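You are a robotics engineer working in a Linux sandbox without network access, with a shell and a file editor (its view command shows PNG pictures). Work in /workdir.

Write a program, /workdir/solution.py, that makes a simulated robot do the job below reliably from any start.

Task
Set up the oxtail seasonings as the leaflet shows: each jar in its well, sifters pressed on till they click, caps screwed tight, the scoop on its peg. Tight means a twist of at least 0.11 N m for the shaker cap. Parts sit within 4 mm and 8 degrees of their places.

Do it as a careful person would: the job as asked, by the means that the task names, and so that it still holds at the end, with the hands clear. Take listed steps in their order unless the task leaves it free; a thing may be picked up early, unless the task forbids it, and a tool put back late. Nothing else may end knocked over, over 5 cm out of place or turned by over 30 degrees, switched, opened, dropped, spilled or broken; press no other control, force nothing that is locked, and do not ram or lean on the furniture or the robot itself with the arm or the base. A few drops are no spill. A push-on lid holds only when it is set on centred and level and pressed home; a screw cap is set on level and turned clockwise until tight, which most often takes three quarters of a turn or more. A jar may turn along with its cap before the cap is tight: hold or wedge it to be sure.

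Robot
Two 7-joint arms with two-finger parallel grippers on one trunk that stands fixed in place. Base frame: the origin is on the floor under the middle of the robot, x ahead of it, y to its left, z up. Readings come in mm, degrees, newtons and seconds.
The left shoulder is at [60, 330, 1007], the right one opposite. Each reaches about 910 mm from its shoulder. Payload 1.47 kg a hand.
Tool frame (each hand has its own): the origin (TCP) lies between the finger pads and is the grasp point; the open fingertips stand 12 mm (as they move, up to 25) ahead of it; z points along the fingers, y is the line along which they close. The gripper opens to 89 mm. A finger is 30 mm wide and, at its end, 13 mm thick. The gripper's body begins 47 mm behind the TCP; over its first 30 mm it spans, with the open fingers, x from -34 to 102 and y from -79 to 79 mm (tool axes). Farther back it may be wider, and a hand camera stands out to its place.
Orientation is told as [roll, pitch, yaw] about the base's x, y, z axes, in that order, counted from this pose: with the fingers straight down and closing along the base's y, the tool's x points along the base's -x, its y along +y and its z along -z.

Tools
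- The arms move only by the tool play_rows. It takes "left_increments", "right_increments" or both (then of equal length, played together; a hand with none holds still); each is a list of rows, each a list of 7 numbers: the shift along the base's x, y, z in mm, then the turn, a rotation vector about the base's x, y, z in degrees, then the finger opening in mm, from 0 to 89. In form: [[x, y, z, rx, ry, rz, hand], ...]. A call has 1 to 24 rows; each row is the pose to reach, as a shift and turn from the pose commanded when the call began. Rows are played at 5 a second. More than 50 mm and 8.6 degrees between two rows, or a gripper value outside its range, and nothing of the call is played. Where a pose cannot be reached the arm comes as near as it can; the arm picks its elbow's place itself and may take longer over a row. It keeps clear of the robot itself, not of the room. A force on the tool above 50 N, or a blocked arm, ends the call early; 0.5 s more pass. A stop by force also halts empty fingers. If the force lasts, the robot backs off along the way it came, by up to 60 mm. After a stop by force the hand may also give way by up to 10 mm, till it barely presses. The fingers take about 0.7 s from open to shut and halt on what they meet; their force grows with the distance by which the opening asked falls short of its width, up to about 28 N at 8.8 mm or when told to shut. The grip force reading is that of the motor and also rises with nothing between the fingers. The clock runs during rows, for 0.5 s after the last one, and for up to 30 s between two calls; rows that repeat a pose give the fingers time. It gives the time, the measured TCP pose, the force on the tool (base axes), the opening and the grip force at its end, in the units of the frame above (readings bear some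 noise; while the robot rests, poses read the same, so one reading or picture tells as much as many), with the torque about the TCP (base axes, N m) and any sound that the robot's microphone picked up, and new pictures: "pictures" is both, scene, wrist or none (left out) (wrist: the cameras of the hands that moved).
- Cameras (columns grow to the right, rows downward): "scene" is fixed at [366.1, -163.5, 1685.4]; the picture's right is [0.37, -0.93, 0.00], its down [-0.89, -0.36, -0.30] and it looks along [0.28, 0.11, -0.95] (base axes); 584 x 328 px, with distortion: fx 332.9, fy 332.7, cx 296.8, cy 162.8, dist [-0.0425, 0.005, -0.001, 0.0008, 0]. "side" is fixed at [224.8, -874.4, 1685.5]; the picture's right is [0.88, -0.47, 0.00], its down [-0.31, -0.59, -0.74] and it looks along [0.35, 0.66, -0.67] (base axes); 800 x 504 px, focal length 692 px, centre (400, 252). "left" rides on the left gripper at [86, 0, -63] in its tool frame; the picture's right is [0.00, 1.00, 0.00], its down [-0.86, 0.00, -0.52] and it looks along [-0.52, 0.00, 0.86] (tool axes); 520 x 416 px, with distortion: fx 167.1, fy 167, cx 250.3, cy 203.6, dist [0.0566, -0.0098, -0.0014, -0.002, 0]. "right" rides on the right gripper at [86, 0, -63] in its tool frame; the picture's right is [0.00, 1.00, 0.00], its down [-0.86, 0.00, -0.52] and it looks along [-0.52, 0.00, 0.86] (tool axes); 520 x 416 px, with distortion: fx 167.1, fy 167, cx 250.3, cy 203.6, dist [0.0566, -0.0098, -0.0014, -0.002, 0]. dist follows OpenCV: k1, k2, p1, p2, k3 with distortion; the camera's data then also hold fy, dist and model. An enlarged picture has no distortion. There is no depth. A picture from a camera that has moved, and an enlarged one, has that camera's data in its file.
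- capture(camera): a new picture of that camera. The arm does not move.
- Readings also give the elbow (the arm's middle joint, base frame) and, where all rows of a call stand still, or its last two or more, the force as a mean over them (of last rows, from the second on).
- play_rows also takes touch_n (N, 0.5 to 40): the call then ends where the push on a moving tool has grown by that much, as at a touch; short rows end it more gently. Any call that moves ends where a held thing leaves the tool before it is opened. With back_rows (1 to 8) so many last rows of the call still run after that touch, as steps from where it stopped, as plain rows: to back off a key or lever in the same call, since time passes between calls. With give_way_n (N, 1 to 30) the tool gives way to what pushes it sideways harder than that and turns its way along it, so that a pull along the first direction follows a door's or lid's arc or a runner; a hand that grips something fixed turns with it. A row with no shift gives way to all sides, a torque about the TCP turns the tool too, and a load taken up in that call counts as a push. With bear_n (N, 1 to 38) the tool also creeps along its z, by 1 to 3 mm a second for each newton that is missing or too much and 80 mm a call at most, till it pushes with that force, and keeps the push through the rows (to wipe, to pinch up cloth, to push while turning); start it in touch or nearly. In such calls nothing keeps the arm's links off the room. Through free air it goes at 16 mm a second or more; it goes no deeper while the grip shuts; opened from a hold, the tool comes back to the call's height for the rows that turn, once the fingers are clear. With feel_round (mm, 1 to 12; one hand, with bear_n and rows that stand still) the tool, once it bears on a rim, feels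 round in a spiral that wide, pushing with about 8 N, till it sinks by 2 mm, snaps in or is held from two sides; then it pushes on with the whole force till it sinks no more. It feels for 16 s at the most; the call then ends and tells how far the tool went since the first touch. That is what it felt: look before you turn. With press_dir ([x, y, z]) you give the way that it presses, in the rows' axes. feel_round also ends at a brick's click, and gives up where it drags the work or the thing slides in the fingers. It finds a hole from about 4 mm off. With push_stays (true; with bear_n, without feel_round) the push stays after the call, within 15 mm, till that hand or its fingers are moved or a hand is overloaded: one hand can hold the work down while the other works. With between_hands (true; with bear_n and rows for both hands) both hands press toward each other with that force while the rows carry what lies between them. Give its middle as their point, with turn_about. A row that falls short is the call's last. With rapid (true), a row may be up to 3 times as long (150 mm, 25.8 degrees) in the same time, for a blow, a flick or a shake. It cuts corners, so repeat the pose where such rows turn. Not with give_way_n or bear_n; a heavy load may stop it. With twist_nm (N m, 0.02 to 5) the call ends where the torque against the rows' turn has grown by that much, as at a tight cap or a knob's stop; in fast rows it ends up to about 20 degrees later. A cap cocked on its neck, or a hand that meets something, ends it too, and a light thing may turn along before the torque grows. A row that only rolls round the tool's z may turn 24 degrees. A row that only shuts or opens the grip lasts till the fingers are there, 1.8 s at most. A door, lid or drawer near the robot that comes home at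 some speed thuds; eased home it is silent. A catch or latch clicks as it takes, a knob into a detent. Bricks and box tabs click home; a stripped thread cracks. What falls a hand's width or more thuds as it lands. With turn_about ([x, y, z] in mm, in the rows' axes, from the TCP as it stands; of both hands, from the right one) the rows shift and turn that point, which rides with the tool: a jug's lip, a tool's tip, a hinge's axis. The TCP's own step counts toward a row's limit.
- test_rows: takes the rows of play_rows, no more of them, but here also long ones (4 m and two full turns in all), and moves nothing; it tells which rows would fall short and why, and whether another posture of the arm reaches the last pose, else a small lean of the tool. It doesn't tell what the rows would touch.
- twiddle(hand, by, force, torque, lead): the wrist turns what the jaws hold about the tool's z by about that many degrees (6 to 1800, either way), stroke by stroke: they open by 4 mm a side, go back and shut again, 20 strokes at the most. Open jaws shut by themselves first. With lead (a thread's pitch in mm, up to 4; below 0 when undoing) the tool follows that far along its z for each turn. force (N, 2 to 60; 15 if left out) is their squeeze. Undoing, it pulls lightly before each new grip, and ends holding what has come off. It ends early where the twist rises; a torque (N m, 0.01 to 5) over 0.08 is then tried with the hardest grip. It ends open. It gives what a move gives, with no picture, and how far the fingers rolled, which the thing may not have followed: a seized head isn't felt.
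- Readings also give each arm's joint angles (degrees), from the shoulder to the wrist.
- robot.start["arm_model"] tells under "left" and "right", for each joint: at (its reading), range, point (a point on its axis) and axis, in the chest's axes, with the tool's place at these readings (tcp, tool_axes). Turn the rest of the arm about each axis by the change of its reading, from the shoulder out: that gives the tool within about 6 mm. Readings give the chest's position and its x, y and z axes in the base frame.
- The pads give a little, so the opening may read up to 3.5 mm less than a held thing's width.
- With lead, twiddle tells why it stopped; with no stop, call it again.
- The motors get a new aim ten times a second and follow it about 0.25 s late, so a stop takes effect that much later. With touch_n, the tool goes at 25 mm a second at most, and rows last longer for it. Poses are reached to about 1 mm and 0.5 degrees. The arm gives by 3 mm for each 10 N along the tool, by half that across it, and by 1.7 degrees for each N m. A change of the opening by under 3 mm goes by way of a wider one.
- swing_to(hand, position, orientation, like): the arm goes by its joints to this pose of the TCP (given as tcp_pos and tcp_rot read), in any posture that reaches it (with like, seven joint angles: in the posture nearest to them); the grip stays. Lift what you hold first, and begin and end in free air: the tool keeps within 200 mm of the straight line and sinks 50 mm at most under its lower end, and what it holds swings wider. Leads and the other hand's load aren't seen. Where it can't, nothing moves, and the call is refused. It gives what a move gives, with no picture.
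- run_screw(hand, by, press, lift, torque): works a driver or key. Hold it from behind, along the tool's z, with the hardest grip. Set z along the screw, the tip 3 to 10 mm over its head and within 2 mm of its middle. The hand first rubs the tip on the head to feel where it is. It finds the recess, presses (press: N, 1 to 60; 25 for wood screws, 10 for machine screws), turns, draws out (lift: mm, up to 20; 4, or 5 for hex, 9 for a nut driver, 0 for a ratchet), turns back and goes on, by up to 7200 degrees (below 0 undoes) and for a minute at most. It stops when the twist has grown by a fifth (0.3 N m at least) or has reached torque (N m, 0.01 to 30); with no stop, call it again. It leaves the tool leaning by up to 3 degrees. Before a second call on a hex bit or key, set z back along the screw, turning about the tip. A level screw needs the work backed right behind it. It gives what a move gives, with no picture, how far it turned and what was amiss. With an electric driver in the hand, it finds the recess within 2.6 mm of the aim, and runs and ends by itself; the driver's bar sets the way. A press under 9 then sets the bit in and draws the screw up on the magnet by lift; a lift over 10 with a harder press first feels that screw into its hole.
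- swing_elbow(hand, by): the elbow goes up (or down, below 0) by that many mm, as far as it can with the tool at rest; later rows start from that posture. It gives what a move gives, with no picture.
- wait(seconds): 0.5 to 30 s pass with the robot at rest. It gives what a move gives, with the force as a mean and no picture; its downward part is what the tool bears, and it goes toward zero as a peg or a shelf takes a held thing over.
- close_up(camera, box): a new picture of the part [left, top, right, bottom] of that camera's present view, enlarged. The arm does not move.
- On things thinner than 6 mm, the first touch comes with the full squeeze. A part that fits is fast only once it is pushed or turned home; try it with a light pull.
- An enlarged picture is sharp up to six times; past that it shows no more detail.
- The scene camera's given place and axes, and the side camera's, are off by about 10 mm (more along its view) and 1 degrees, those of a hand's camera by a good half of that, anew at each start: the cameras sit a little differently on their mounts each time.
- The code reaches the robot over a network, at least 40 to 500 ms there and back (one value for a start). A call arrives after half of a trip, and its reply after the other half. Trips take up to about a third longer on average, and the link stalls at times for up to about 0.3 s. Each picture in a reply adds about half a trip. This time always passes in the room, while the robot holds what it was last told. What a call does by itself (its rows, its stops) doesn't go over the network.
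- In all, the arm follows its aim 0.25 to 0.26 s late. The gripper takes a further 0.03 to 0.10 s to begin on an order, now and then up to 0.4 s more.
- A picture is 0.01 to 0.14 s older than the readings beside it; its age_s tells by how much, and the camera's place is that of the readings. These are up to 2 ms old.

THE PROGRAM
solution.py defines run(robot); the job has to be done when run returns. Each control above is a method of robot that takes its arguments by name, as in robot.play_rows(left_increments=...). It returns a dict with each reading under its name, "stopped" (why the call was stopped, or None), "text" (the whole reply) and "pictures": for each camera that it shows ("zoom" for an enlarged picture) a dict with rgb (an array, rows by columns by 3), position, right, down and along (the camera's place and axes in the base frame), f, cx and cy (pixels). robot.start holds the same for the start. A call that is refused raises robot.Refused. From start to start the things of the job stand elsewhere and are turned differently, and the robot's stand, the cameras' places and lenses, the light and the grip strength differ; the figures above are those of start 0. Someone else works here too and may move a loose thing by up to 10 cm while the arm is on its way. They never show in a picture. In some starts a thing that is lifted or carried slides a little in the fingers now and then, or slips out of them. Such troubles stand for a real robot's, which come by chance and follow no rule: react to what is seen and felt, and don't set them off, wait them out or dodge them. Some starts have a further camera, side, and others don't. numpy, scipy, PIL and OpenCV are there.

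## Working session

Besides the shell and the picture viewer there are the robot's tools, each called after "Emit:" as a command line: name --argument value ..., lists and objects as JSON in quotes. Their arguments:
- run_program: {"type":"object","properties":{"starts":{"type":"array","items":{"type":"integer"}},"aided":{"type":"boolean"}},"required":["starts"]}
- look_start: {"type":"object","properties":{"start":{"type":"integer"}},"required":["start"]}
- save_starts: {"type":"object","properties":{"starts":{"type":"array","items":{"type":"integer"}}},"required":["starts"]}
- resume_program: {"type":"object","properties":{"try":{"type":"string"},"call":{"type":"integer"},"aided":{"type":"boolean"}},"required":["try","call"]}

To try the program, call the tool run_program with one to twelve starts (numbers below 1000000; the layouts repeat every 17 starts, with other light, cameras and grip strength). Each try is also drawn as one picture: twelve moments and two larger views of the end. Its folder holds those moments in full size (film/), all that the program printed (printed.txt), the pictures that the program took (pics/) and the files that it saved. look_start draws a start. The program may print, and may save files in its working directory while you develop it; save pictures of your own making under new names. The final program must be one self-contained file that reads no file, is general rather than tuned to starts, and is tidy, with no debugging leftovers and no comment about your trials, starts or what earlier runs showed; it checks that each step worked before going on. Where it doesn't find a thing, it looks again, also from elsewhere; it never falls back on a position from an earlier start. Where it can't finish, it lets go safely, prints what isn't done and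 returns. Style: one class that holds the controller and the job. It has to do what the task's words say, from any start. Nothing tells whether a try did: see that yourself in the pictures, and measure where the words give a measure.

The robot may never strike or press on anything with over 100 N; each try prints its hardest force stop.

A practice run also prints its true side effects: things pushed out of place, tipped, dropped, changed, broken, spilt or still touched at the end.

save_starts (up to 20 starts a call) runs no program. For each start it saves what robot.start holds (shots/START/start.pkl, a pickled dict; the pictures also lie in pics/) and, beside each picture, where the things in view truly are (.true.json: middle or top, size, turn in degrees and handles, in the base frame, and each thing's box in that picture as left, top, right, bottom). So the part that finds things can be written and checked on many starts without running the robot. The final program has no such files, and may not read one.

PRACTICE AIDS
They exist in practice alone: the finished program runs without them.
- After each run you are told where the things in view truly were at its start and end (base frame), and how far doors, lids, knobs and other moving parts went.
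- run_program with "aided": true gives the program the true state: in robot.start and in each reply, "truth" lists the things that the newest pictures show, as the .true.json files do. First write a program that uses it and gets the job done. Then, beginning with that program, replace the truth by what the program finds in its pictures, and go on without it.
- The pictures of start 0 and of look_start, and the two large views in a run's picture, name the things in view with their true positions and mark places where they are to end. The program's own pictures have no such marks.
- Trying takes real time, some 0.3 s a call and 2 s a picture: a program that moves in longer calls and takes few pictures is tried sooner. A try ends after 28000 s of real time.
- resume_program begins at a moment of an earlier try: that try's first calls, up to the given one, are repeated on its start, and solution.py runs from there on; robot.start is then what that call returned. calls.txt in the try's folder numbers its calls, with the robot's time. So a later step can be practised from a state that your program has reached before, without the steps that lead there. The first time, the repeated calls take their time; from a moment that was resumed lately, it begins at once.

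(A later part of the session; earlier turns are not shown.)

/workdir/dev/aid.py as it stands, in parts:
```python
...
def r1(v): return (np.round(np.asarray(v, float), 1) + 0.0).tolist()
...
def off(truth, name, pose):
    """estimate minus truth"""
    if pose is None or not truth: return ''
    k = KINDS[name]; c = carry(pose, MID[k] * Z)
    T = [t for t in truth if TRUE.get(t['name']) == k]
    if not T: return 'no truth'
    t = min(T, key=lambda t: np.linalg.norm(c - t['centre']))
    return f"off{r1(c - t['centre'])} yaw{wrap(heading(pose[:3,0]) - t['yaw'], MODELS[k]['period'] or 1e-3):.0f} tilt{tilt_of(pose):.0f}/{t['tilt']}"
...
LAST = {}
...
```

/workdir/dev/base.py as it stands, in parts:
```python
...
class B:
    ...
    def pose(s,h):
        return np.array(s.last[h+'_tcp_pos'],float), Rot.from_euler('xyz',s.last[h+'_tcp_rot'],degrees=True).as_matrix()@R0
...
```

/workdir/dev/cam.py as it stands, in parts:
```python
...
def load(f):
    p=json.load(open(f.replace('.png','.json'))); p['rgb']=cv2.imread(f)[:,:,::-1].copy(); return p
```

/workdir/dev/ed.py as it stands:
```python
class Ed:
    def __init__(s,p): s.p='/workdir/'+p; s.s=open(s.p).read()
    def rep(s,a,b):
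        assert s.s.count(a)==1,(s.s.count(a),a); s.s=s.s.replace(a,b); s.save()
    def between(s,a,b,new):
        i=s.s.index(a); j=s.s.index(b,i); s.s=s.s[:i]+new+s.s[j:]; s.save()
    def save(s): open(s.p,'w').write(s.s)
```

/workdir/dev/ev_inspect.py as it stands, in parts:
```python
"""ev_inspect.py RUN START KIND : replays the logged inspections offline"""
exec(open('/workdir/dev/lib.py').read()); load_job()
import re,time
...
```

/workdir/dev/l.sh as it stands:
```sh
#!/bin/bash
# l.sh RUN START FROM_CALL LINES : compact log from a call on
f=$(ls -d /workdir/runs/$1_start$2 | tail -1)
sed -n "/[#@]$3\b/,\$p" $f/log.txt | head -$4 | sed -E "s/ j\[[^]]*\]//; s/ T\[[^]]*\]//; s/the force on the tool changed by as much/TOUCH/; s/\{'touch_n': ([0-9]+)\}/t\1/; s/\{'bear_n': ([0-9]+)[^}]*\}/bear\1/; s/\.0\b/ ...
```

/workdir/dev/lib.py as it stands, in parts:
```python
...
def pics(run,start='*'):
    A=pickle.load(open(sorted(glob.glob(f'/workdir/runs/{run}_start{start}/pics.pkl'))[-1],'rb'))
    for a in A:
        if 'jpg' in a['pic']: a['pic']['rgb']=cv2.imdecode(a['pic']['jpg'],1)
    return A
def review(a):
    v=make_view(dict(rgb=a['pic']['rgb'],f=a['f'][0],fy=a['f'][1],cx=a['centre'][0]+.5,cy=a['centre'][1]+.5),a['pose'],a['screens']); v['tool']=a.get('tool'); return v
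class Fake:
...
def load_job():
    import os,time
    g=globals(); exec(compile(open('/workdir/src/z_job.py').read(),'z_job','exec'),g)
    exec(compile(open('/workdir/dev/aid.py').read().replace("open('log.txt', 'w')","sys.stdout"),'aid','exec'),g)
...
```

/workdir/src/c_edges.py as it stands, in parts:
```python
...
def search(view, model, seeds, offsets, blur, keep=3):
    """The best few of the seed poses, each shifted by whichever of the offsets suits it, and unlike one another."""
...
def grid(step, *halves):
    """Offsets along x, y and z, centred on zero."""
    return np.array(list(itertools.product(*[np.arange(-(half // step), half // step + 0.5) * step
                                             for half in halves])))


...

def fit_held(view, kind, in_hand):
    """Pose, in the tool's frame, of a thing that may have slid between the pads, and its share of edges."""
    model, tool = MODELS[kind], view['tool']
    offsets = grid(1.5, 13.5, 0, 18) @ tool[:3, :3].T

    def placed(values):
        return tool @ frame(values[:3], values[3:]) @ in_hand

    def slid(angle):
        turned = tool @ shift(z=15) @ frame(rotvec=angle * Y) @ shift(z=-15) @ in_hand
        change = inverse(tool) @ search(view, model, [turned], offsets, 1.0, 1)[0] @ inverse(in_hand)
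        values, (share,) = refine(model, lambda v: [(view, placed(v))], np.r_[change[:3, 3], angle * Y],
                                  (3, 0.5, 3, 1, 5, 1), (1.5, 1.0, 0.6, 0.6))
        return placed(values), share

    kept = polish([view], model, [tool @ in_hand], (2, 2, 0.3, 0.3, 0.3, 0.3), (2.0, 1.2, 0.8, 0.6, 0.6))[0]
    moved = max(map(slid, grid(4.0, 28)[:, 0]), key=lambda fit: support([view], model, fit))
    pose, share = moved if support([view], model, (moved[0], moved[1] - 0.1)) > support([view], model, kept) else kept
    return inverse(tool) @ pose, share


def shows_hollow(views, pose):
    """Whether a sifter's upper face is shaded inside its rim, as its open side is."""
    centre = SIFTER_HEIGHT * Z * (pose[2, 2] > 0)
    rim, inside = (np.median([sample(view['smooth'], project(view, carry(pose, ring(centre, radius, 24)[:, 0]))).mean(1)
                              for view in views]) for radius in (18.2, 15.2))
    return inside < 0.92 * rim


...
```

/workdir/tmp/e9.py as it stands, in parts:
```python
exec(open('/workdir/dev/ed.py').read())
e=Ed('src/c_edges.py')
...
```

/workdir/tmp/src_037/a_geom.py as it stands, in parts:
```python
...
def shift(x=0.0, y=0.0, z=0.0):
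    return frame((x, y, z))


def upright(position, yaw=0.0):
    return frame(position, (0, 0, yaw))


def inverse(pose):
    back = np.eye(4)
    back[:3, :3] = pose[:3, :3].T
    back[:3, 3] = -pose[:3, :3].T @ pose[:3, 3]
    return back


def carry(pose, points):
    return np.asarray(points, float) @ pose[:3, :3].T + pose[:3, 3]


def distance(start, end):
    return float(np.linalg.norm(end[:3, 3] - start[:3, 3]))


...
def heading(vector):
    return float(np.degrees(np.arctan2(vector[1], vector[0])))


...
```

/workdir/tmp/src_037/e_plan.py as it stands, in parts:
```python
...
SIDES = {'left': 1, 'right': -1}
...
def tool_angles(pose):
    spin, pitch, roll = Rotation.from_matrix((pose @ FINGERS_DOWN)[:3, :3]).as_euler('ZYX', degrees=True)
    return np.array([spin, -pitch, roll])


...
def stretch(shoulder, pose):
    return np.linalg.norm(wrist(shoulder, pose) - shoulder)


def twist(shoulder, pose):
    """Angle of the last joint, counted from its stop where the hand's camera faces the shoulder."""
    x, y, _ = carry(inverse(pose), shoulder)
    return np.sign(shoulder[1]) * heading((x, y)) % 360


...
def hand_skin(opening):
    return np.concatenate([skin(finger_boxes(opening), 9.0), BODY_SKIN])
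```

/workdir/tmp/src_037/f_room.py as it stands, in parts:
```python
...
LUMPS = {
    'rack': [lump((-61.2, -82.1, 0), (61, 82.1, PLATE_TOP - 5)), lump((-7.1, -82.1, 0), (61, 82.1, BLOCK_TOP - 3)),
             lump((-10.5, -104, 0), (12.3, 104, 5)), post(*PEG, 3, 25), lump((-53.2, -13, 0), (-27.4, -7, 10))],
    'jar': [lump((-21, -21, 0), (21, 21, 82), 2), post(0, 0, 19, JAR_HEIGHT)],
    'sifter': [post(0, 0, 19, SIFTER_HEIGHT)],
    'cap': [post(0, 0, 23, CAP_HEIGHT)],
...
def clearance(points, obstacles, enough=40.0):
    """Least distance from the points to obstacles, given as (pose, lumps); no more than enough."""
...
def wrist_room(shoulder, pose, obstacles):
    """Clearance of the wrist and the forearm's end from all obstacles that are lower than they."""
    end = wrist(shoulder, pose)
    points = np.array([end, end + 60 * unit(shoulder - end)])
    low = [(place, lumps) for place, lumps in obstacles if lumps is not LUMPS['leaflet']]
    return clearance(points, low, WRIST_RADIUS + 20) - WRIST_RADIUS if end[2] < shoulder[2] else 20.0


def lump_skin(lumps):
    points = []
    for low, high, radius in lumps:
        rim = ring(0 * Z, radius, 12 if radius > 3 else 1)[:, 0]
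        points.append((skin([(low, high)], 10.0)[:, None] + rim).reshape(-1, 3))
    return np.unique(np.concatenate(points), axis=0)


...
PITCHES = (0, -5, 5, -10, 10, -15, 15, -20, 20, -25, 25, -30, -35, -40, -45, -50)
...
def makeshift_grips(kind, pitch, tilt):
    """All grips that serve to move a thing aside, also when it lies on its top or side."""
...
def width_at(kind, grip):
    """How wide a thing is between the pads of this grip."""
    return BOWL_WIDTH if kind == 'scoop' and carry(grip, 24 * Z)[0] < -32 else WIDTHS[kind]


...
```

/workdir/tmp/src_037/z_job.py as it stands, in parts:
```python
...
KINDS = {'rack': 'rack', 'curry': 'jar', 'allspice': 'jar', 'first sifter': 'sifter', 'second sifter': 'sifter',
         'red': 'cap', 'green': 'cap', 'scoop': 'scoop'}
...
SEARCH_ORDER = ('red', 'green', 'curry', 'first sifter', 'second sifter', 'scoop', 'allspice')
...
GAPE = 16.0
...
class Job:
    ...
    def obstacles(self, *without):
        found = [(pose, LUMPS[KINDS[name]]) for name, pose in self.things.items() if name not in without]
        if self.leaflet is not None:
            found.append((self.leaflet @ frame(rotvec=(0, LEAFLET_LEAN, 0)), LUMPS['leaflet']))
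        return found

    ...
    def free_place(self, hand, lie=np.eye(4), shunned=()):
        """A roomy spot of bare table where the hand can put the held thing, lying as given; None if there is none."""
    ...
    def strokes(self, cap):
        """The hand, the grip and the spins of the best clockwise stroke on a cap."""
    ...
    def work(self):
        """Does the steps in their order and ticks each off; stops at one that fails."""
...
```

Emit:
run_program --starts '[7,8,10,11,12,13,14,15]' --aided true

```text
start 7: the program ran to its end; ended at 1220 s after 553 calls; force stops 0; side effects: none; picture: runs/038_start7/film.png
truly, at the start (base frame, mm): square curry jar middle [563.0, 152.0, 790.0], turned -49.0 degrees; square allspice jar middle [738.0, 171.0, 790.0], turned -103.0 degrees; measuring scoop middle [825.0, -59.0, 749.0], turned -76.0 degrees; sifter middle [584.0, 5.0, 744.0], turned 84.0 degrees; shaker cap middle [627.0, -218.0, 751.0], turned 83.0 degrees; sifter middle [680.0, -396.0, 744.0], turned -34.0 degrees; shaker cap middle [733.0, -213.0, 751.0], turned 173.0 degrees; small curried oxtail piece middle [583.0, -598.0, 761.0], turned -70.0 degrees; large curried oxtail piece middle [587.0, -675.0, 761.0], turned 64.0 degrees; large curried oxtail piece middle [587.0, -524.0, 761.0], turned 131.0 degrees; butcher tray middle [620.0, -600.0, 747.0], turned -90.0 degrees; large curried oxtail piece middle [654.0, -600.0, 761.0], turned -3.0 degrees; small curried oxtail piece middle [654.0, -676.0, 761.0], turned -3.0 degrees; large curried oxtail piece middle [654.0, -525.0, 761.0], turned -70.0 degrees
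truly, at the end (base frame, mm): square curry jar middle [721.0, 4.0, 798.0], turned -1.0 degrees; square allspice jar middle [721.0, -84.0, 798.0], turned -91.0 degrees; measuring scoop middle [653.0, -40.0, 757.0], turned -89.0 degrees; sifter middle [721.0, 4.0, 847.0], turned 97.0 degrees; shaker cap middle [721.0, 4.0, 843.0], turned -160.0 degrees; sifter middle [721.0, -84.0, 847.0], turned -175.0 degrees; shaker cap middle [721.0, -84.0, 843.0], turned 81.0 degrees; large curried oxtail piece middle [587.0, -524.0, 761.0], turned 131.0 degrees; small curried oxtail piece middle [583.0, -598.0, 761.0], turned -70.0 degrees; pepper sauce pot middle [595.0, 590.0, 756.0], turned -90.0 degrees; large curried oxtail piece middle [587.0, -675.0, 761.0], turned 64.0 degrees; butcher tray middle [620.0, -600.0, 747.0], turned -90.0 degrees; large curried oxtail piece middle [654.0, -525.0, 761.0], turned -70.0 degrees
All steps are done.

start 8: the program ran to its end; ended at 854 s after 408 calls; force stops 0; side effects: none; picture: runs/038_start8/film.png
truly, at the start (base frame, mm): square curry jar middle [714.0, 369.0, 790.0], turned 4.0 degrees; square allspice jar middle [719.0, 270.0, 790.0], turned -15.0 degrees; measuring scoop middle [813.0, 11.0, 749.0], turned 75.0 degrees; sifter middle [571.0, 65.0, 744.0], turned -161.0 degrees; shaker cap middle [559.0, -60.0, 751.0], turned -91.0 degrees; sifter middle [721.0, -61.0, 744.0], turned 70.0 degrees; shaker cap middle [580.0, -150.0, 751.0], turned -56.0 degrees; large curried oxtail piece middle [586.0, -374.0, 761.0], turned 131.0 degrees; pepper sauce pot middle [595.0, 740.0, 756.0], turned -90.0 degrees; large curried oxtail piece middle [654.0, -375.0, 761.0], turned -70.0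 degrees
truly, at the end (base frame, mm): square curry jar middle [721.0, 154.0, 798.0], turned -1.0 degrees; square allspice jar middle [721.0, 66.0, 798.0], turned -2.0 degrees; measuring scoop middle [654.0, 108.0, 757.0], turned -89.0 degrees; sifter middle [721.0, 154.0, 847.0], turned 179.0 degrees; shaker cap middle [721.0, 154.0, 843.0], turned -46.0 degrees; sifter middle [721.0, 66.0, 847.0], turned 34.0 degrees; shaker cap middle [721.0, 66.0, 843.0], turned 152.0 degrees; large curried oxtail piece middle [587.0, -525.0, 761.0], turned 64.0 degrees; small curried oxtail piece middle [583.0, -448.0, 761.0], turned -70.0 degrees; large curried oxtail piece middle [586.0, -374.0, 761.0], turned 131.0 degrees; butcher tray middle [620.0, -450.0, 747.0], turned -90.0 degrees; small curried oxtail piece middle [654.0, -526.0, 761.0], turned -3.0 degrees
All steps are done.

start 10: the program ran to its end; ended at 930 s after 448 calls; force stops 0; side effects: none; picture: runs/038_start10/film.png
truly, at the start (base frame, mm): square curry jar middle [764.0, 205.0, 790.0], turned 66.0 degrees; square allspice jar middle [828.0, 283.0, 790.0], turned 168.0 degrees; measuring scoop middle [677.0, 277.0, 749.0], turned 98.0 degrees; sifter middle [562.0, 138.0, 744.0], turned 30.0 degrees; shaker cap middle [624.0, -184.0, 751.0], turned -175.0 degrees; sifter middle [672.0, -286.0, 744.0], turned 25.0 degrees; shaker cap middle [555.0, -49.0, 751.0], turned -159.0 degrees; large curried oxtail piece middle [586.0, -425.0, 761.0], turned 131.0 degrees
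truly, at the end (base frame, mm): square curry jar middle [721.0, 104.0, 798.0], turned -91.0 degrees; square allspice jar middle [721.0, 16.0, 798.0], turned 89.0 degrees; measuring scoop middle [654.0, 60.0, 757.0], turned -90.0 degrees; sifter middle [721.0, 16.0, 847.0], turned 92.0 degrees; shaker cap middle [721.0, 104.0, 843.0], turned -46.0 degrees; sifter middle [721.0, 104.0, 847.0], turned 137.0 degrees; shaker cap middle [721.0, 16.0, 843.0], turned 129.0 degrees; small curried oxtail piece middle [582.0, -499.0, 761.0], turned -70.0 degrees; large curried oxtail piece middle [586.0, -425.0, 761.0], turned 131.0 degrees; large curried oxtail piece middle [586.0, -575.0, 761.0], turned 64.0 degrees; butcher tray middle [620.0, -500.0, 747.0], turned -90.0 degrees; large curried oxtail piece middle [654.0, -500.0, 761.0], turned -3.0 degrees; pepper sauce pot middle [595.0, 690.0, 756.0], turned -90.0 degrees
All steps are done.

start 11: the program ran to its end; ended at 875 s after 400 calls; force stops 0; side effects: none; picture: runs/038_start11/film.png
truly, at the start (base frame, mm): square curry jar middle [726.0, 312.0, 790.0], turned 46.0 degrees; square allspice jar middle [555.0, 43.0, 790.0], turned -177.0 degrees; measuring scoop middle [596.0, -67.0, 749.0], turned -22.0 degrees; sifter middle [818.0, -169.0, 744.0], turned 58.0 degrees; shaker cap middle [744.0, -114.0, 751.0], turned -66.0 degrees; sifter middle [654.0, -227.0, 744.0], turned 57.0 degrees; shaker cap middle [631.0, 220.0, 751.0], turned -77.0 degrees; large curried oxtail piece middle [586.0, -575.0, 761.0], turned 64.0 degrees; small curried oxtail piece middle [582.0, -499.0, 761.0], turned -70.0 degrees; large curried oxtail piece middle [586.0, -425.0, 761.0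], turned 131.0 degrees; butcher tray middle [620.0, -500.0, 747.0], turned -90.0 degrees; small curried oxtail piece middle [654.0, -576.0, 761.0], turned -3.0 degrees; large curried oxtail piece middle [654.0, -500.0, 761.0], turned -3.0 degrees; large curried oxtail piece middle [654.0, -425.0, 761.0], turned -70.0 degrees
truly, at the end (base frame, mm): square curry jar middle [721.0, 104.0, 798.0], turned 89.0 degrees; square allspice jar middle [721.0, 16.0, 798.0], turned -91.0 degrees; measuring scoop middle [653.0, 59.0, 757.0], turned -90.0 degrees; sifter middle [721.0, 104.0, 847.0], turned 112.0 degrees; shaker cap middle [721.0, 104.0, 843.0], turned 145.0 degrees; sifter middle [721.0, 16.0, 847.0], turned 162.0 degrees; shaker cap middle [721.0, 16.0, 843.0], turned 177.0 degrees; small curried oxtail piece middle [582.0, -499.0, 761.0], turned -70.0 degrees; large curried oxtail piece middle [586.0, -425.0, 761.0], turned 131.0 degrees; large curried oxtail piece middle [586.0, -575.0, 761.0], turned 64.0 degrees; butcher tray middle [620.0, -500.0, 747.0], turned -90.0 degrees; large curried oxtail piece middle [654.0, -500.0, 761.0], turned -3.0 degrees
All steps are done.

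start 12: the program ran to its end; ended at 956 s after 419 calls; force stops 0; side effects: none; picture: runs/038_start12/film.png
truly, at the start (base frame, mm): square curry jar middle [625.0, 83.0, 790.0], turned 75.0 degrees; square allspice jar middle [542.0, 18.0, 790.0], turned -15.0 degrees; measuring scoop middle [665.0, 186.0, 749.0], turned 22.0 degrees; sifter middle [606.0, -303.0, 744.0], turned -80.0 degrees; shaker cap middle [607.0, -151.0, 751.0], turned -139.0 degrees; sifter middle [660.0, -384.0, 744.0], turned -148.0 degrees; shaker cap middle [620.0, -226.0, 751.0], turned 6.0 degrees; large curried oxtail piece middle [586.0, -525.0, 761.0], turned 131.0 degrees; large curried oxtail piece middle [654.0, -525.0, 761.0], turned -70.0 degrees; small curried oxtail piece middle [582.0, -599.0, 761.0], turned -70.0 degrees; large curried oxtail piece middle [654.0, -600.0, 761.0], turned -3.0 degrees; butcher tray middle [620.0, -600.0, 747.0], turned -90.0 degrees; large curried oxtail piece middle [586.0, -675.0, 761.0], turned 64.0 degrees; small curried oxtail piece middle [654.0, -676.0, 761.0], turned -3.0 degrees
truly, at the end (base frame, mm): square curry jar middle [721.0, 4.0, 798.0], turned 178.0 degrees; square allspice jar middle [721.0, -84.0, 798.0], turned 88.0 degrees; measuring scoop middle [654.0, -41.0, 757.0], turned -90.0 degrees; sifter middle [721.0, -84.0, 847.0], turned -10.0 degrees; shaker cap middle [721.0, 4.0, 843.0], turned -37.0 degrees; sifter middle [721.0, 4.0, 847.0], turned -72.0 degrees; shaker cap middle [721.0, -84.0, 843.0], turned -55.0 degrees; large curried oxtail piece middle [586.0, -525.0, 761.0], turned 131.0 degrees; small curried oxtail piece middle [582.0, -599.0, 761.0], turned -70.0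 degrees; pepper sauce pot middle [595.0, 590.0, 756.0], turned -90.0 degrees; large curried oxtail piece middle [586.0, -675.0, 761.0], turned 64.0 degrees; butcher tray middle [620.0, -600.0, 747.0], turned -90.0 degrees; large curried oxtail piece middle [654.0, -525.0, 761.0], turned -70.0 degrees
All steps are done.

start 13: the program ran to its end; ended at 1112 s after 487 calls; force stops 0; side effects: none; picture: runs/038_start13/film.png
truly, at the start (base frame, mm): square curry jar middle [561.0, 114.0, 790.0], turned -103.0 degrees; square allspice jar middle [735.0, 298.0, 790.0], turned 27.0 degrees; measuring scoop middle [758.0, 170.0, 749.0], turned 109.0 degrees; sifter middle [604.0, -116.0, 744.0], turned -23.0 degrees; shaker cap middle [621.0, -234.0, 751.0], turned -84.0 degrees; sifter middle [762.0, -133.0, 744.0], turned 137.0 degrees; shaker cap middle [687.0, -188.0, 751.0], turned -86.0 degrees; large curried oxtail piece middle [586.0, -424.0, 761.0], turned 131.0 degrees; leaflet middle [942.0, 119.0, 873.0], turned -85.0 degrees; large curried oxtail piece middle [654.0, -425.0, 761.0], turned -70.0 degrees
truly, at the end (base frame, mm): square curry jar middle [721.0, 105.0, 798.0], turned -1.0 degrees; square allspice jar middle [721.0, 16.0, 798.0], turned 88.0 degrees; measuring scoop middle [654.0, 60.0, 757.0], turned -90.0 degrees; sifter middle [721.0, 105.0, 847.0], turned 171.0 degrees; shaker cap middle [721.0, 105.0, 843.0], turned 169.0 degrees; sifter middle [721.0, 16.0, 847.0], turned -176.0 degrees; shaker cap middle [721.0, 16.0, 843.0], turned -177.0 degrees; small curried oxtail piece middle [583.0, -498.0, 761.0], turned -70.0 degrees; large curried oxtail piece middle [586.0, -424.0, 761.0],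 turned 131.0 degrees; large curried oxtail piece middle [587.0, -575.0, 761.0], turned 64.0 degrees; butcher tray middle [620.0, -500.0, 747.0], turned -90.0 degrees; large curried oxtail piece middle [654.0, -500.0, 761.0], turned -3.0 degrees; pepper sauce pot middle [595.0, 690.0, 756.0], turned -90.0 degrees
All steps are done.

start 14: the program ran to its end; ended at 1131 s after 496 calls; force stops 0; side effects: none; picture: runs/038_start14/film.png
truly, at the start (base frame, mm): square curry jar middle [555.0, 190.0, 790.0], turned -158.0 degrees; square allspice jar middle [816.0, 335.0, 790.0], turned -133.0 degrees; measuring scoop middle [712.0, 238.0, 749.0], turned -171.0 degrees; sifter middle [569.0, 60.0, 744.0], turned 45.0 degrees; shaker cap middle [771.0, -247.0, 751.0], turned 107.0 degrees; sifter middle [829.0, -2.0, 744.0], turned -7.0 degrees; shaker cap middle [642.0, -114.0, 751.0], turned 32.0 degrees; large curried oxtail piece middle [586.0, -424.0, 761.0], turned 131.0 degrees; large curried oxtail piece middle [654.0, -425.0, 761.0], turned -70.0 degrees; small curried oxtail piece middle [583.0, -498.0, 761.0], turned -70.0 degrees
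truly, at the end (base frame, mm): square curry jar middle [721.0, 104.0, 798.0], turned -92.0 degrees; square allspice jar middle [722.0, 17.0, 798.0], turned 180.0 degrees; measuring scoop middle [654.0, 60.0, 757.0], turned -90.0 degrees; sifter middle [721.0, 104.0, 847.0], turned 102.0 degrees; shaker cap middle [721.0, 104.0, 843.0], turned -4.0 degrees; sifter middle [722.0, 17.0, 847.0], turned -73.0 degrees; shaker cap middle [722.0, 17.0, 843.0], turned -104.0 degrees; small curried oxtail piece middle [583.0, -498.0, 761.0], turned -70.0 degrees; large curried oxtail piece middle [586.0, -424.0, 761.0], turned 131.0 degrees; large curried oxtail piece middle [587.0, -575.0, 761.0], turned 64.0 degrees; butcher tray middle [620.0, -500.0, 747.0], turned -90.0 degrees; large curried oxtail piece middle [654.0, -500.0, 761.0], turned -3.0 degrees; pepper sauce pot middle [595.0, 690.0, 756.0], turned -90.0 degrees
All steps are done.

start 15: the program ran to its end; ended at 1146 s after 573 calls; force stops 0; side effects: none; picture: runs/038_start15/film.png
truly, at the start (base frame, mm): square curry jar middle [573.0, 59.0, 790.0], turned 162.0 degrees; square allspice jar middle [632.0, 255.0, 790.0], turned 66.0 degrees; measuring scoop middle [790.0, 231.0, 749.0], turned 32.0 degrees; sifter middle [706.0, -94.0, 744.0], turned 178.0 degrees; shaker cap middle [565.0, -114.0, 751.0], turned 23.0 degrees; sifter middle [757.0, -187.0, 744.0], turned 22.0 degrees; shaker cap middle [679.0, -246.0, 751.0], turned 169.0 degrees; large curried oxtail piece middle [586.0, -424.0, 761.0], turned 131.0 degrees; large curried oxtail piece middle [654.0, -425.0, 761.0], turned -70.0 degrees; small curried oxtail piece middle [583.0, -498.0, 761.0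], turned -70.0 degrees; butcher tray middle [620.0, -500.0, 747.0], turned -90.0 degrees; large curried oxtail piece middle [654.0, -500.0, 761.0], turned -3.0 degrees; large curried oxtail piece middle [587.0, -575.0, 761.0], turned 64.0 degrees
truly, at the end (base frame, mm): square curry jar middle [721.0, 105.0, 798.0], turned -91.0 degrees; square allspice jar middle [721.0, 16.0, 798.0], turned 178.0 degrees; measuring scoop middle [653.0, 60.0, 757.0], turned -89.0 degrees; sifter middle [721.0, 105.0, 847.0], turned -136.0 degrees; shaker cap middle [721.0, 105.0, 843.0], turned -117.0 degrees; sifter middle [721.0, 16.0, 847.0], turned 131.0 degrees; shaker cap middle [721.0, 16.0, 843.0], turned 92.0 degrees; small curried oxtail piece middle [583.0, -498.0, 761.0], turned -70.0 degrees; large curried oxtail piece middle [586.0, -424.0, 761.0], turned 131.0 degrees; large curried oxtail piece middle [587.0, -575.0, 761.0], turned 64.0 degrees; butcher tray middle [620.0, -500.0, 747.0], turned -90.0 degrees; large curried oxtail piece middle [654.0, -500.0, 761.0], turned -3.0 degrees
All steps are done.
```

```bash
cd /workdir; python3 dev/sum.py 038 | cut -c1-380; grep -h "fallen" runs/038_start*/log.txt | cut -c1-110
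```

```text
== 7 All steps are done.
  [scoop@55] >put_aside; >set_down
  [first sifter curry@119] DROP first sifter from [20.0,-23.0,135.0]; <seat False; >survey; >feel_in
  [second sifter@194] >put_aside; >hand_over right @207; >set_down; >feel_in
  [red curry@262] p58 right red 0.19 REJ; <take False; >survey; DROP red from [27.0,44.0,148.0]; <seat False; >survey
  [red@314] >put_aside; p72 right red 0.48 REJ; <take False; >survey
  [red@336] >put_aside; >hand_over right @347; >set_down
  [scoop@493] DROP scoop from [-126.0,-60.0,31.0]; <seat False; >survey
== 8 All steps are done.
  [second sifter curry@96] DROP second sifter from [-14.0,19.0,135.0]; <seat False; >survey
  [red curry@180] DROP red from [-69.0,-82.0,60.0]; <seat False; >survey
  [scoop@327] >put_aside; >set_down; DROP scoop from [-103.0,8.0,51.0]; <seat False; >survey
== 10 All steps are done.
  [curry@54] DROP curry from [36.0,64.0,62.0]; <seat False; >survey
  [curry@89] >put_aside; >hand_over left @99; >set_down
  [second sifter curry@173] p47 left second 0.00 REJ; <take False; >survey; DROP second sifter from [-61.0,116.0,35.0]; <seat False; >survey; >feel_in
  [red curry@275] DROP red from [4.0,-29.0,138.0]; <seat False; >survey
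== 11 All steps are done.
  [first sifter curry@97] DROP first sifter from [107.0,-185.0,45.0]; <seat False; >survey
  [red curry@183] DROP red from [45.0,-126.0,93.0]; <seat False; >survey; p58 right red 0.00 REJ; <take False; >survey
  [scoop@349] DROP scoop from [-104.0,-22.0,31.0]; <seat False; >survey; p83 held 0.97 [0.1,-1.0,-3.9] 1
== 12 All steps are done.
  [curry@54] DROP curry from [-54.0,109.0,32.0]; <seat False; >survey; >feel_in
  [first sifter curry@136] DROP first sifter from [-13.0,-214.0,35.0]; <seat False; >survey
  [scoop@336] DROP scoop from [-40.0,-0.0,51.0]; <seat False; >survey
  [scoop@370] >put_aside; >set_down
== 13 All steps are done.
  [second sifter curry@96] DROP second sifter from [-18.0,-42.0,135.0]; <seat False; >survey; p43 held 0.54 [-0.7,0.4,-3.6] 19; >feel_in; <seat_sifter False; >set_down; p44 held 0.77 [1.8,0.6,-4.4] 2; <seat False; >survey; >feel_in
  [red curry@247] DROP red from [-27.0,-137.0,50.0]; <seat False; >survey
  [scoop@397] >put_aside; >set_down; DROP scoop from [-109.0,0.0,31.0]; <seat False; >survey; p94 held 0.97 [4.2,0.6,-3.7] 1; <seat_scoop False; p95 held 0.99 [1.4,0.0,3.5] 0
== 14 All steps are done.
  [first sifter@54] >put_aside; p22 right first 0.00 REJ; <take False; >survey
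  [curry@71] DROP curry from [-56.0,86.0,42.0]; <seat False; >survey
  [curry@105] >put_aside; >set_down
  [first sifter curry@177] DROP first sifter from [-38.0,24.0,125.0]; <seat False; >survey
  [second sifter allspice@245] >feel_in; <seat_sifter False
  [red curry@279] DROP red from [38.0,-25.0,138.0]; <seat False; >survey; ! REFUSED swing_to i..d
  [red@316] >put_aside; >hand_over right @326; >set_down
== 15 All steps are done.
  [curry@53] p23 held 0.77 [3.1,1.3,15.8] 2; <hover False; <hover False; <hover False; <hover False; <hover False; <hover False; >set_down; p29 held 0.87 [-3.5,-0.5,7.8] 1; <seat False; >survey
  [first sifter curry@175] DROP first sifter from [52.0,-160.0,50.0]; <seat False; >survey
  [second sifter@246] >put_aside; >hand_over right @260; >set_down
  [red curry@311] DROP red from [-47.0,-61.0,118.0]; <seat False; >survey
  [red@341] >put_aside; >hand_over left @351; >hand_over right @371; >set_down
  [scoop@517] DROP scoop from [-107.0,74.0,31.0]; <seat False; >survey; p106 held 0.97 [2.8,0.3,-3.0] 0
  p32 fallen jar 0.85 [727.4,184.0,779.5] tilt 68 off[-0.6,0.2,-0.6] yaw-0 tilt68/68
  p62 fallen sifter 0.97 [622.3,184.0,744.0] tilt 0 off[0.3,0.0,-0.1] yaw-0 tilt0/0
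  p65 fallen sifter 0.99 [671.4,-285.6,744.2] tilt 0 off[-0.6,0.4,0.1] yaw-0 tilt0/0
  p81 fallen cap 0.82 [571.2,-364.7,762.9] tilt 89 off[0.2,0.2,-0.1] yaw0 tilt89/89
  p37 fallen sifter 0.99 [804.9,-145.1,744.1] tilt 0 off[-0.1,-0.1,0.0] yaw0 tilt0/0
  p40 fallen sifter 0.97 [653.5,-227.5,744.1] tilt 0 off[-0.5,-0.5,0.0] yaw0 tilt0/0
  p56 fallen cap 0.98 [742.8,-81.4,751.0] tilt 0 off[-0.2,-0.4,-0.1] yaw0 tilt0/0
  p64 fallen cap 0.92 [820.0,-119.9,750.9] tilt 0 off[0.0,-0.9,-0.2] yaw-0 tilt0/0
  p80 fallen scoop 0.88 [587.2,12.6,743.7] tilt 0 off[0.2,-0.4,-2.3] yaw-0 tilt0/0
  p32 fallen jar 0.68 [639.1,78.1,790.6] tilt 0 off[1.1,0.1,0.4] yaw-9 tilt0/0
  p49 fallen sifter 0.98 [676.4,-291.3,744.0] tilt 0 off[0.4,0.7,-0.1] yaw0 tilt0/0
  p52 fallen sifter 0.88 [606.3,-303.0,744.0] tilt 0 off[0.3,0.0,-0.1] yaw-0 tilt0/0
  p76 fallen scoop 0.85 [609.8,-33.0,743.8] tilt 2 off[0.7,1.1,-2.2] yaw-1 tilt2/0
  p37 fallen sifter 0.95 [761.7,-131.9,744.5] tilt 0 off[-0.3,1.1,0.4] yaw-0 tilt0/0
  p40 fallen sifter 0.89 [653.6,-13.6,754.9] tilt 21 off[0.6,0.5,-1.2] yaw-0 tilt21/22
  p52 fallen sifter 0.96 [761.9,-132.0,744.3] tilt 0 off[-0.1,1.0,0.2] yaw0 tilt0/0
  p55 fallen sifter 0.93 [561.7,59.8,743.9] tilt 0 off[0.7,0.8,-0.2] yaw-0 tilt0/0
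  p71 fallen cap 0.92 [659.0,-102.2,750.9] tilt 0 off[0.0,0.8,-0.2] yaw-0 tilt0/0
  p91 fallen scoop 0.85 [558.6,61.5,744.0] tilt 0 off[0.6,1.5,-2.0] yaw0 tilt0/0
  p42 fallen jar 0.83 [567.7,210.2,762.5] tilt 90 off[0.9,0.1,-0.5] yaw-0 tilt90/90
  p63 fallen sifter 0.94 [621.4,80.6,748.0] tilt 14 off[0.5,0.6,-1.1] yaw0 tilt14/15
  p66 fallen sifter 0.84 [865.4,-57.3,744.3] tilt 0 off[0.4,-0.3,0.2] yaw-0 tilt0/0
  p83 fallen cap 0.65 [866.7,-133.0,751.4] tilt 180 off[0.7,0.0,0.5] yaw-0 tilt180/180
  p40 fallen jar 0.77 [561.0,60.8,789.8] tilt 0 off[1.0,0.8,-0.4] yaw0 tilt0/0
  p57 fallen sifter 0.98 [705.9,-94.2,744.0] tilt 0 off[-0.1,-0.2,-0.1] yaw0 tilt0/0
  p60 fallen sifter 0.90 [780.0,-99.2,744.3] tilt 180 off[0.0,-0.2,0.4] yaw-0 tilt180/180
  p81 fallen cap 0.82 [525.2,72.0,763.8] tilt 90 off[0.1,1.0,0.8] yaw0 tilt90/90
  p103 fallen scoop 0.87 [597.1,147.7,749.3] tilt 5 off[-0.2,0.7,-1.7] yaw-0 tilt5/5
  p41 fallen sifter 0.97 [584.3,5.3,743.4] tilt 0 off[0.3,0.3,-0.7] yaw-0 tilt0/0
  p44 fallen sifter 0.95 [622.6,-165.3,744.0] tilt 180 off[-0.4,-0.3,0.1] yaw0 tilt180/180
  p70 fallen cap 0.80 [707.6,-34.0,798.9] tilt 90 off[0.6,0.1,-0.1] yaw-0 tilt90/90
  p78 fallen cap 0.83 [707.4,-34.1,798.5] tilt 90 off[0.4,0.0,-0.5] yaw0 tilt90/90
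  p99 fallen scoop 0.94 [560.1,-121.0,744.7] tilt 0 off[0.1,1.0,-1.3] yaw-0 tilt0/0
  p37 fallen sifter 0.99 [721.1,-61.7,744.0] tilt 0 off[0.1,-0.7,-0.1] yaw-0 tilt0/0
  p40 fallen sifter 0.90 [660.6,130.2,752.2] tilt 0 off[-0.4,0.2,0.1] yaw-0 tilt0/0
  p56 fallen cap 0.92 [603.6,-2.2,751.2] tilt 0 off[-0.4,-0.2,0.1] yaw-0 tilt0/0
  p76 fallen scoop 0.86 [591.2,118.0,747.9] tilt 5 off[0.0,0.1,-2.1] yaw1 tilt5/4
```

```bash
cd /workdir; dev/l.sh 038 15 53 42 | cut -c1-200; grep -n "REFUSED" runs/038_start14/log.txt | cut -c1-400
```

```text
>put curry @53
>take curry left [71,-5,0] [0,0,68] @53
  . 95s #55 l n21  at[573.1,63.7,897.4] a[71,-5,0] e[-0.5,0.5,-0.3,0.1] F[0,0,-0.3] w62.2 
  p21 examine left curry 0.92 moved [0.9,-0.5,0] off[0.2,-0.1,0.2] yaw-0 tilt0/0 
  . 98s #57 l n4 t4 at[575,64.2,869.8] a[71,-5,0] e[0,0.1,0.1,0.4] F[-0.2,-0.2,0] w62.2 
  p22 examine left curry 0.87 moved [0.1,0.1,0] off[0.4,0,0.2] yaw-0 tilt0/0 
>grasp curry left [0,0,68] [573,59,740] @58
  . 101s #59 l n5 t4 at[573.9,61,828.8] a[72,-5,0] e[0,0.3,1,0.2] F[-0.2,0,0.4] w62.2 
  . 103s #60 l n4 t4 at[573.8,59.4,811.7] a[72,-5,0] e[0.3,0,-0.7,0.2] F[-0.1,0.2,0] w62.2 
  . 104s #61 l n3 t4 at[573,59.2,807.8] a[72,-5,0] e[-0.4,0.1,-0.1,0.3] F[0.2,-0.4,-0.1] w62.2 
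  . 106s #62 l n3  at[573.2,59.2,808] a[72,-5,0] e[0,0.1,0.1,0.3] F[0.4,-0.2,-0.1] w46.2 
  . 107s #63 l n5  at[573.3,58.8,832.8] a[72,-5,0] e[0.1,-0.3,-0.1,0.3] F[-0.4,0.4,-0.6] w46.2 
>seat left [721,105,748] @63
CHOSEN {'scoop','sifter','cap'}
>hover left [721,105,748] 32.5 @63
  . 112s #65 l n21  at[721.6,104.9,869.9] a[180,-5,0] e[0.1,0.4,-0.3,0.3] F[0.1,0.1,-1.8] w46.2 
  p23 held True 0.77 [3.1,1.3,15.8] 2 prior off[-2.6,0.7,23.6] yaw-0 tilt0/0 now off[3.7,0.1,8.1] yaw0 tilt2/0
  . 115s #67 l n3 t3 at[714.1,104.4,875] a[180,-7,-1] e[0.1,-0.2,-0.5,0.3] F[-0.1,0,-1.6] w46.2 
  . 117s #68 l n3 t3 at[713.6,104.1,869.3] a[180,-7,-1] e[-0.4,-0.5,0.8,0.3] F[0,-0.1,-2.1] w46.2 
  ! 118s #69 l n3 t3 at[715.2,104.2,865.8] a[180,-7,-1] e[1.2,-0.4,2.3,0.3] F[1.2,-1.5,1.2] w46.2 TOUCH
<hover False
  . 119s #70 l n4  at[714.5,103.6,878] a[180,-7,-1] e[-0.7,-0.6,0.2,0.1] F[0.1,-0.1,-1.5] w46.2 
>hover left [721,105,748] 32.5 @70
  . 121s #72 l n4  at[714.9,104.3,885.7] a[180,-7,-1] e[0.9,-0.3,0.2,0.3] F[0.1,0.2,-1.9] w46.2 
  p24 held True 0.80 [0.1,-0.5,0.2] 1 prior off[3.4,0.5,8.2] yaw0 tilt0/2 now off[3.4,0.5,8] yaw0 tilt1/2
  . 124s #74 l n3 t3 at[714.3,105.5,875.8] a[180,-7,0] e[0.1,0.6,0.1,0.1] F[0.1,-0.1,-1.7] w46.2 
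  . 125s #75 l n3 t3 at[713.7,105.2,868.5] a[180,-7,0] e[-0.5,0.3,-0.2,0.1] F[0.3,0.1,-1.8] w46.2 
  ! 126s #76 l n3 t3 at[714.4,105.1,867.2] a[179,-7,0] e[0.2,0.2,3.5,0.4] F[1.6,-0.1,0.6] w46.2 TOUCH
<hover False
  . 127s #77 l n4  at[714.3,105.2,879.2] a[179,-7,0] e[-0.1,0.1,0,0] F[0,0.2,-1.4] w46.2 
>hover left [721,106,748] 32.5 @77
  . 129s #79 l n4  at[714.3,106.5,885.9] a[180,-7,0] e[0.1,0.4,0.2,0.1] F[-0.2,-0.2,-2.1] w46.2 
  p25 held True 0.83 [0,-0.1,-0.1] 0 prior off[3.5,0.3,8] yaw-0 tilt0/2 now off[3.5,0.3,8.1] yaw-0 tilt0/2
  . 132s #81 l n3 t3 at[714.1,106,875.5] a[180,-7,0] e[-0.1,-0.1,-0.1,0.1] F[0,0.4,-1.5] w46.2 
  . 133s #82 l n3 t3 at[714,105.9,868.3] a[180,-7,0] e[-0.2,-0.2,-0.3,0.1] F[0,-0.1,-1.8] w46.2 
  ! 134s #83 l n3 t3 at[715.2,105.6,866.7] a[180,-7,0] e[1,-0.5,3.1,0.1] F[0.4,0.1,0.5] w46.2 TOUCH
<hover False
  . 136s #84 l n4  at[714.8,105.7,878.9] a[180,-7,0] e[-0.4,0.1,0.2,0.1] F[-0.2,-0.2,-1.4] w46.2 
>hover left [721,103,748] 32.5 @84
  . 137s #86 l n4  at[714.5,103.5,885.9] a[180,-7,0] e[0.3,-0.2,0.3,0.1] F[0.3,-0.3,-1.9] w46.2 
  p26 held True 0.83 [0,0,0.1] 0 prior off[3.5,0.4,8.8] yaw-0 tilt0/2 now off[3.4,0.4,8.7] yaw-0 tilt0/2
  . 141s #88 l n3 t3 at[714.3,103.9,876] a[180,-7,0] e[0.1,0.2,0.3,0.5] F[0,0,-1.7] w46.2 
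297:  ! REFUSED swing_to it found no way there; nothing moved
```

```bash
cd /workdir; cat > tmp/t.py <<'EOF'
exec(open('/workdir/dev/lib.py').read()); load_job()
import re,time
from multiprocessing import Pool
src=open('/workdir/src/c_edges.py').read()
i=src.index('def fit_held'); code=src[i:src.index('def shows_hollow')]
polish=_polish
exec(code.replace('def fit_held','def old')); exec(code.replace('def fit_held','def new').replace('13.5, 0, 18','13.5, 0, 33'))
def one(d):
    run,st=re.search(r'(\d+)_start(\d+)',d).groups(); out=[]
    for p,a in enumerate(pics(run,st)):
        if a.get('held') in ('curry','allspice') and 'guess' in a and 'args' not in a:
            v=review(a); prior=inverse(a['tool'])@a['guess']
            (o,so),(n,sn)=old(v,'jar',prior),new(v,'jar',prior)
            if distance(o,n)>0.7 or distance(prior,n)>8: out.append(f"{run} {st} p{p} old {so:.2f} {r1((o-prior)[:3,3])} new {sn:.2f} {r1((n-prior)[:3,3])} {off(a['truth'],a['held'],a['tool']@n)}")
    return out
for o in Pool(2).imap(one,sorted(glob.glob('/workdir/runs/03[578]_start*'))):
    for l in o: print(l,flush=True)
EOF
time python3 tmp/t.py
```

```text
035 138 p26 old 0.83 [-0.4, -0.9, 18.3] new 0.92 [-2.3, -0.9, 22.8] 
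035 141 p23 old 0.71 [6.4, -0.1, 5.1] new 0.71 [6.4, -0.1, 5.1] 
035 142 p26 old 0.78 [1.8, -0.1, 17.9] new 0.78 [-0.6, -1.6, 24.8] 
035 142 p31 old 0.71 [-8.0, 0.9, 15.5] new 0.76 [-8.0, 1.1, 15.7] 
037 153 p24 old 0.76 [3.8, 0.5, 7.6] new 0.76 [3.8, 0.5, 7.6] 
038 15 p23 old 0.75 [3.1, 1.3, 15.8] new 0.81 [0.0, 0.1, 24.2] off[-0.4, 0.5, -0.5] yaw-0 tilt0/0
038 15 p29 old 0.87 [-3.5, -0.5, 7.8] new 0.87 [-3.5, -0.5, 7.8] off[0.7, 0.1, 0.5] yaw-0 tilt1/2
real	2m23.962s
user	4m21.241s
sys	0m2.629s
```

```bash
cd /workdir; python3 - <<'EOF'
exec(open('/workdir/dev/ed.py').read())
e=Ed('src/c_edges.py'); e.rep("grid(1.5, 13.5, 0, 18) @","grid(1.5, 13.5, 0, 33 if kind == 'jar' else 18) @")
EOF
cat > tmp/t.py <<'EOF'
exec(open('/workdir/dev/lib.py').read()); load_job()
import re
L={}
for d in sorted(glob.glob('/workdir/runs/03[1357]_start*')):
    run,st=re.search(r'(\d+)_start(\d+)',d).groups()
    if int(st)%17 in L or not glob.glob(d+'/states.pkl'): continue
    S=pickle.load(open(d+'/states.pkl','rb'))
    k=min((k for k in S if k[0] in('put','put_aside')),key=lambda k:k[1]); L[int(st)%17]=S[k][0]
pickle.dump(L,open('/workdir/tmp/layouts.pkl','wb'))
print(len(L))
for n,s in sorted(L.items()):
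    T=s['things']; r=T['rack']; lf=s['leaflet']
    gaps=[clearance(carry(T[a],lump_skin(LUMPS[KINDS[a]])),[(T[b],LUMPS[KINDS[b]]) for b in T if b!=a and b!='rack'],200) for a in T if a!='rack']
    gr=[clearance(carry(T[a],lump_skin(LUMPS[KINDS[a]])),[(r,LUMPS['rack'])],200) for a in T if a!='rack']
    print(n,'rack',r[:2,3].round(),'leaf',(lf[:2,3]-[0,r[1,3]]).round(),round(heading(lf[:3,0])),'gap',round(min(gaps)),round(min(gr)),' '.join(f"{a[:2]}{T[a][0,3]:.0f},{T[a][1,3]-r[1,3]:.0f}" for a in T if a!='rack'))
EOF
python3 tmp/t.py
```

```text
17
0 rack [694. -39.] leaf [894. -45.] -2 gap 34 37 re689,-224 gr571,-147 cu564,-62 fi655,-301 se831,-75 sc735,165 al813,81
1 rack [694.  60.] leaf [885.  36.] -4 gap 55 8 re611,-139 gr700,167 cu575,-8 fi565,106 se552,-216 sc802,-77 al607,216
2 rack [695.  60.] leaf [882.  30.] 0 gap 33 49 re697,-376 gr571,-176 cu638,183 fi605,-318 se860,-236 sc570,-8 al729,208
3 rack [695. 159.] leaf [819. 108.] -4 gap 47 44 re550,-171 gr799,-183 cu551,69 fi610,-379 se741,-313 sc658,-184 al688,260
4 rack [693. 110.] leaf [894.   4.] 0 gap 22 28 re718,-234 gr653,-249 cu575,-62 fi716,-149 se621,-140 sc714,244 al612,222
5 rack [694. 111.] leaf [891. -30.] 3 gap 41 15 re560,31 gr607,-259 cu578,157 fi752,127 se831,-171 sc710,-188 al826,76
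6 rack [695.  10.] leaf [900.   2.] 0 gap 55 43 re731,-332 gr719,-232 cu580,209 fi558,-206 se839,-58 sc563,-32 al695,172
7 rack [694. -40.] leaf [900. -17.] -2 gap 60 30 re627,-179 gr733,-173 cu563,192 fi680,-357 se584,45 sc825,-18 al738,212
8 rack [695. 110.] leaf [900.   4.] 0 gap 45 35 re560,-172 gr581,-260 cu715,260 fi722,-171 se571,-46 sc813,-99 al720,159
9 rack [693. -40.] leaf [ 870. -116.] 3 gap 38 20 re589,-83 gr731,-182 cu730,149 fi721,-261 se569,-246 sc730,275 al597,154
10 rack [694.  59.] leaf [888. -26.] 0 gap 41 41 re624,-245 gr555,-110 cu765,145 fi671,-347 se562,79 sc677,217 al830,223
11 rack [695.  60.] leaf [873.  15.] 0 gap 47 48 re744,-174 gr631,160 cu727,253 fi817,-228 se653,-286 sc595,-127 al555,-18
12 rack [694. -40.] leaf [852. 112.] 2 gap 31 15 re606,-111 gr619,-187 cu624,123 fi661,-345 se606,-265 sc664,227 al542,58
13 rack [695.  60.] leaf [849.  57.] 4 gap 35 2 re621,-296 gr687,-249 cu560,55 fi604,-177 se763,-194 sc759,109 al736,239
14 rack [694.  61.] leaf [903.   2.] 0 gap 62 45 re770,-308 gr642,-176 cu554,130 fi829,-62 se568,-1 sc713,179 al817,277
15 rack [694.  61.] leaf [900.  32.] 0 gap 56 32 re565,-176 gr679,-307 cu573,-3 fi757,-248 se706,-155 sc789,172 al632,195
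16 rack [695. -40.] leaf [885.  -8.] 0 gap 47 41 re684,-231 gr572,-96 cu707,288 fi560,-184 se791,-154 sc600,153 al780,182
```

```bash
cd /workdir; cat > dev/monte.py <<'EOF'
"""monte.py FIRST LAST: the job's planning on random layouts, with teleports in place of moves"""
exec(open('/workdir/dev/lib.py').read()); load_job()
from multiprocessing import Pool
L=pickle.load(open('/workdir/tmp/layouts.pkl','rb'))
class Dry(Job):
    def take(s,name,hand,grip,source):
        s.held,s.in_hand=name,inverse(grip); del s.things[name]; s.aim[hand]=source@grip; return True
    def hand_over(s,giver): s.ev.append('handover '+s.held); return giver
    def set_down(s,hand):
        p=s.free_place(hand); s.ev.append('aside '+s.held)
        if p is None: raise RuntimeError('no free place for '+s.held)
        s.things[s.held]=p; s.held=None
    def seat(s,hand,place): s.held=None; return True
    def confirm(s,hand,name,place): s.things[name]=upright(place[:3,3],heading(place[:3,0])); return True
    def press_on(s,n): return True
    def screw_tight(s,cap,jar): return s.strokes(cap) is not None
    def get_bearings(s): return True
    def survey(s): return True
RANGE=dict(jar=((542,835),(-80,300)),scoop=((560,830),(-200,290)),sifter=((548,862),(-385,180)),cap=((548,810),(-385,180)))
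def layout(seed):
    rng=np.random.default_rng(seed); n=int(rng.integers(17)); j=Dry(Fake(n)); s=L[n]
    j.table=s['table']; r=s['things']['rack']; j.things={'rack':r}; j.ev=[]
    j.leaflet=upright((rng.choice([850,875,890,900,900]),r[1,3]+rng.uniform(-60,60),j.table),rng.uniform(-4,4))
    for name in rng.permutation(list(SEARCH_ORDER)):
        name=str(name); k=KINDS[name]; (a,b),(c,d)=RANGE[k]
        while True:
            p=upright((rng.uniform(a,b),r[1,3]+rng.uniform(c,d),j.table),rng.uniform(0,360)); pts=carry(p,lump_skin(LUMPS[k]))
            if pts[:,0].min()>515 and clearance(pts,[(r,LUMPS['rack'])])>8 and clearance(pts,j.obstacles('rack'))>25: break
        j.things[name]=p
    return j
def one(seed):
    j=layout(seed); first=dict(j.things)
    try: j.work()
    except RuntimeError as e: j.ev.append(str(e))
    ry=first['rack'][1,3]
    return seed,j.undone[:1],j.ev,(f'rack {ry:.0f} leaf {j.leaflet[0,3]:.0f} '+' '.join(f"{a[:2]}{p[0,3]:.0f},{p[1,3]-ry:.0f}"+(f'/{heading(p[:3,0]):.0f}' if KINDS[a] in('jar','scoop') else '') for a,p in first.items() if a!='rack'))
if __name__=='__main__':
    seeds=range(int(sys.argv[1]),int(sys.argv[2])) if len(sys.argv)==3 else map(int,sys.argv[2].split(','))
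    bad=n=0
    for seed,undone,ev,text in Pool(2).imap(one,seeds):
        n+=1
        if undone: bad+=1; print(seed,undone,ev,text,flush=True)
    print(bad,'of',n)
EOF
time OMP_NUM_THREADS=1 timeout 560 python3 dev/monte.py 0 80
```

```text
64 ['the scoop on its peg'] [] rack 110 leaf 900 al556,285/-159 cu690,218/-113 se808,-368 sc809,8/80 gr758,-310 fi839,-193 re622,113
1 of 80
real	8m50.570s
user	17m18.648s
sys	0m0.533s
```

```bash
cd /workdir; cat > tmp/t.py <<'EOF'
__name__='x'; exec(open('/workdir/dev/monte.py').read())
j=layout(64); pose=j.things['scoop']; out=[]
for pitch,hand in itertools.product(PITCHES,SIDES):
    for cost,g in makeshift_grips('scoop',pitch,0):
        t=pose@g; sh=j.shoulder[hand]
        st=max(stretch(sh,p) for p in (t,shift(z=25)@t,t@shift(z=-60)))
        out.append((round(st),hand,pitch,round(twist(sh,t)),np.round(tool_angles(t)).tolist(),width_at('scoop',g),round(clearance(carry(t,hand_skin(width_at('scoop',g)+GAPE)),j.obstacles('scoop')),1),round(wrist_room(sh,t,j.obstacles('scoop')))))
for o in sorted(out)[:14]: print(o)
EOF
python3 tmp/t.py
```

```text
(621, 'right', -50, 126, [-124.0, -50.0, 0.0], 36.0, np.float64(-2.7), 20)
(627, 'left', -50, 98, [104.0, -50.0, 0.0], 36.0, np.float64(-0.0), 20)
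(629, 'right', -45, 132, [-124.0, -45.0, 0.0], 36.0, np.float64(-0.7), 20)
(631, 'left', -45, 102, [104.0, -45.0, 0.0], 36.0, np.float64(0.4), 20)
(635, 'left', -40, 105, [104.0, -40.0, -0.0], 36.0, np.float64(1.5), 20)
(638, 'right', -40, 136, [-124.0, -40.0, 0.0], 36.0, np.float64(0.8), 20)
(641, 'left', -35, 108, [104.0, -35.0, -0.0], 36.0, np.float64(2.6), 20)
(641, 'right', -50, 113, [-112.0, -50.0, -0.0], 36.0, np.float64(-1.9), 20)
(648, 'left', -30, 111, [104.0, -30.0, 0.0], 36.0, np.float64(2.9), 20)
(648, 'right', -45, 117, [-112.0, -45.0, 0.0], 36.0, np.float64(-0.7), 20)
(649, 'right', -35, 140, [-124.0, -35.0, 0.0], 36.0, np.float64(2.6), 20)
(656, 'left', -25, 114, [104.0, -25.0, 0.0], 36.0, np.float64(3.0), 20)
(656, 'left', 25, 294, [-76.0, 25.0, 0.0], 36.0, np.float64(3.0), 20)
(656, 'right', -40, 122, [-112.0, -40.0, 0.0], 36.0, np.float64(1.2), 20)
```

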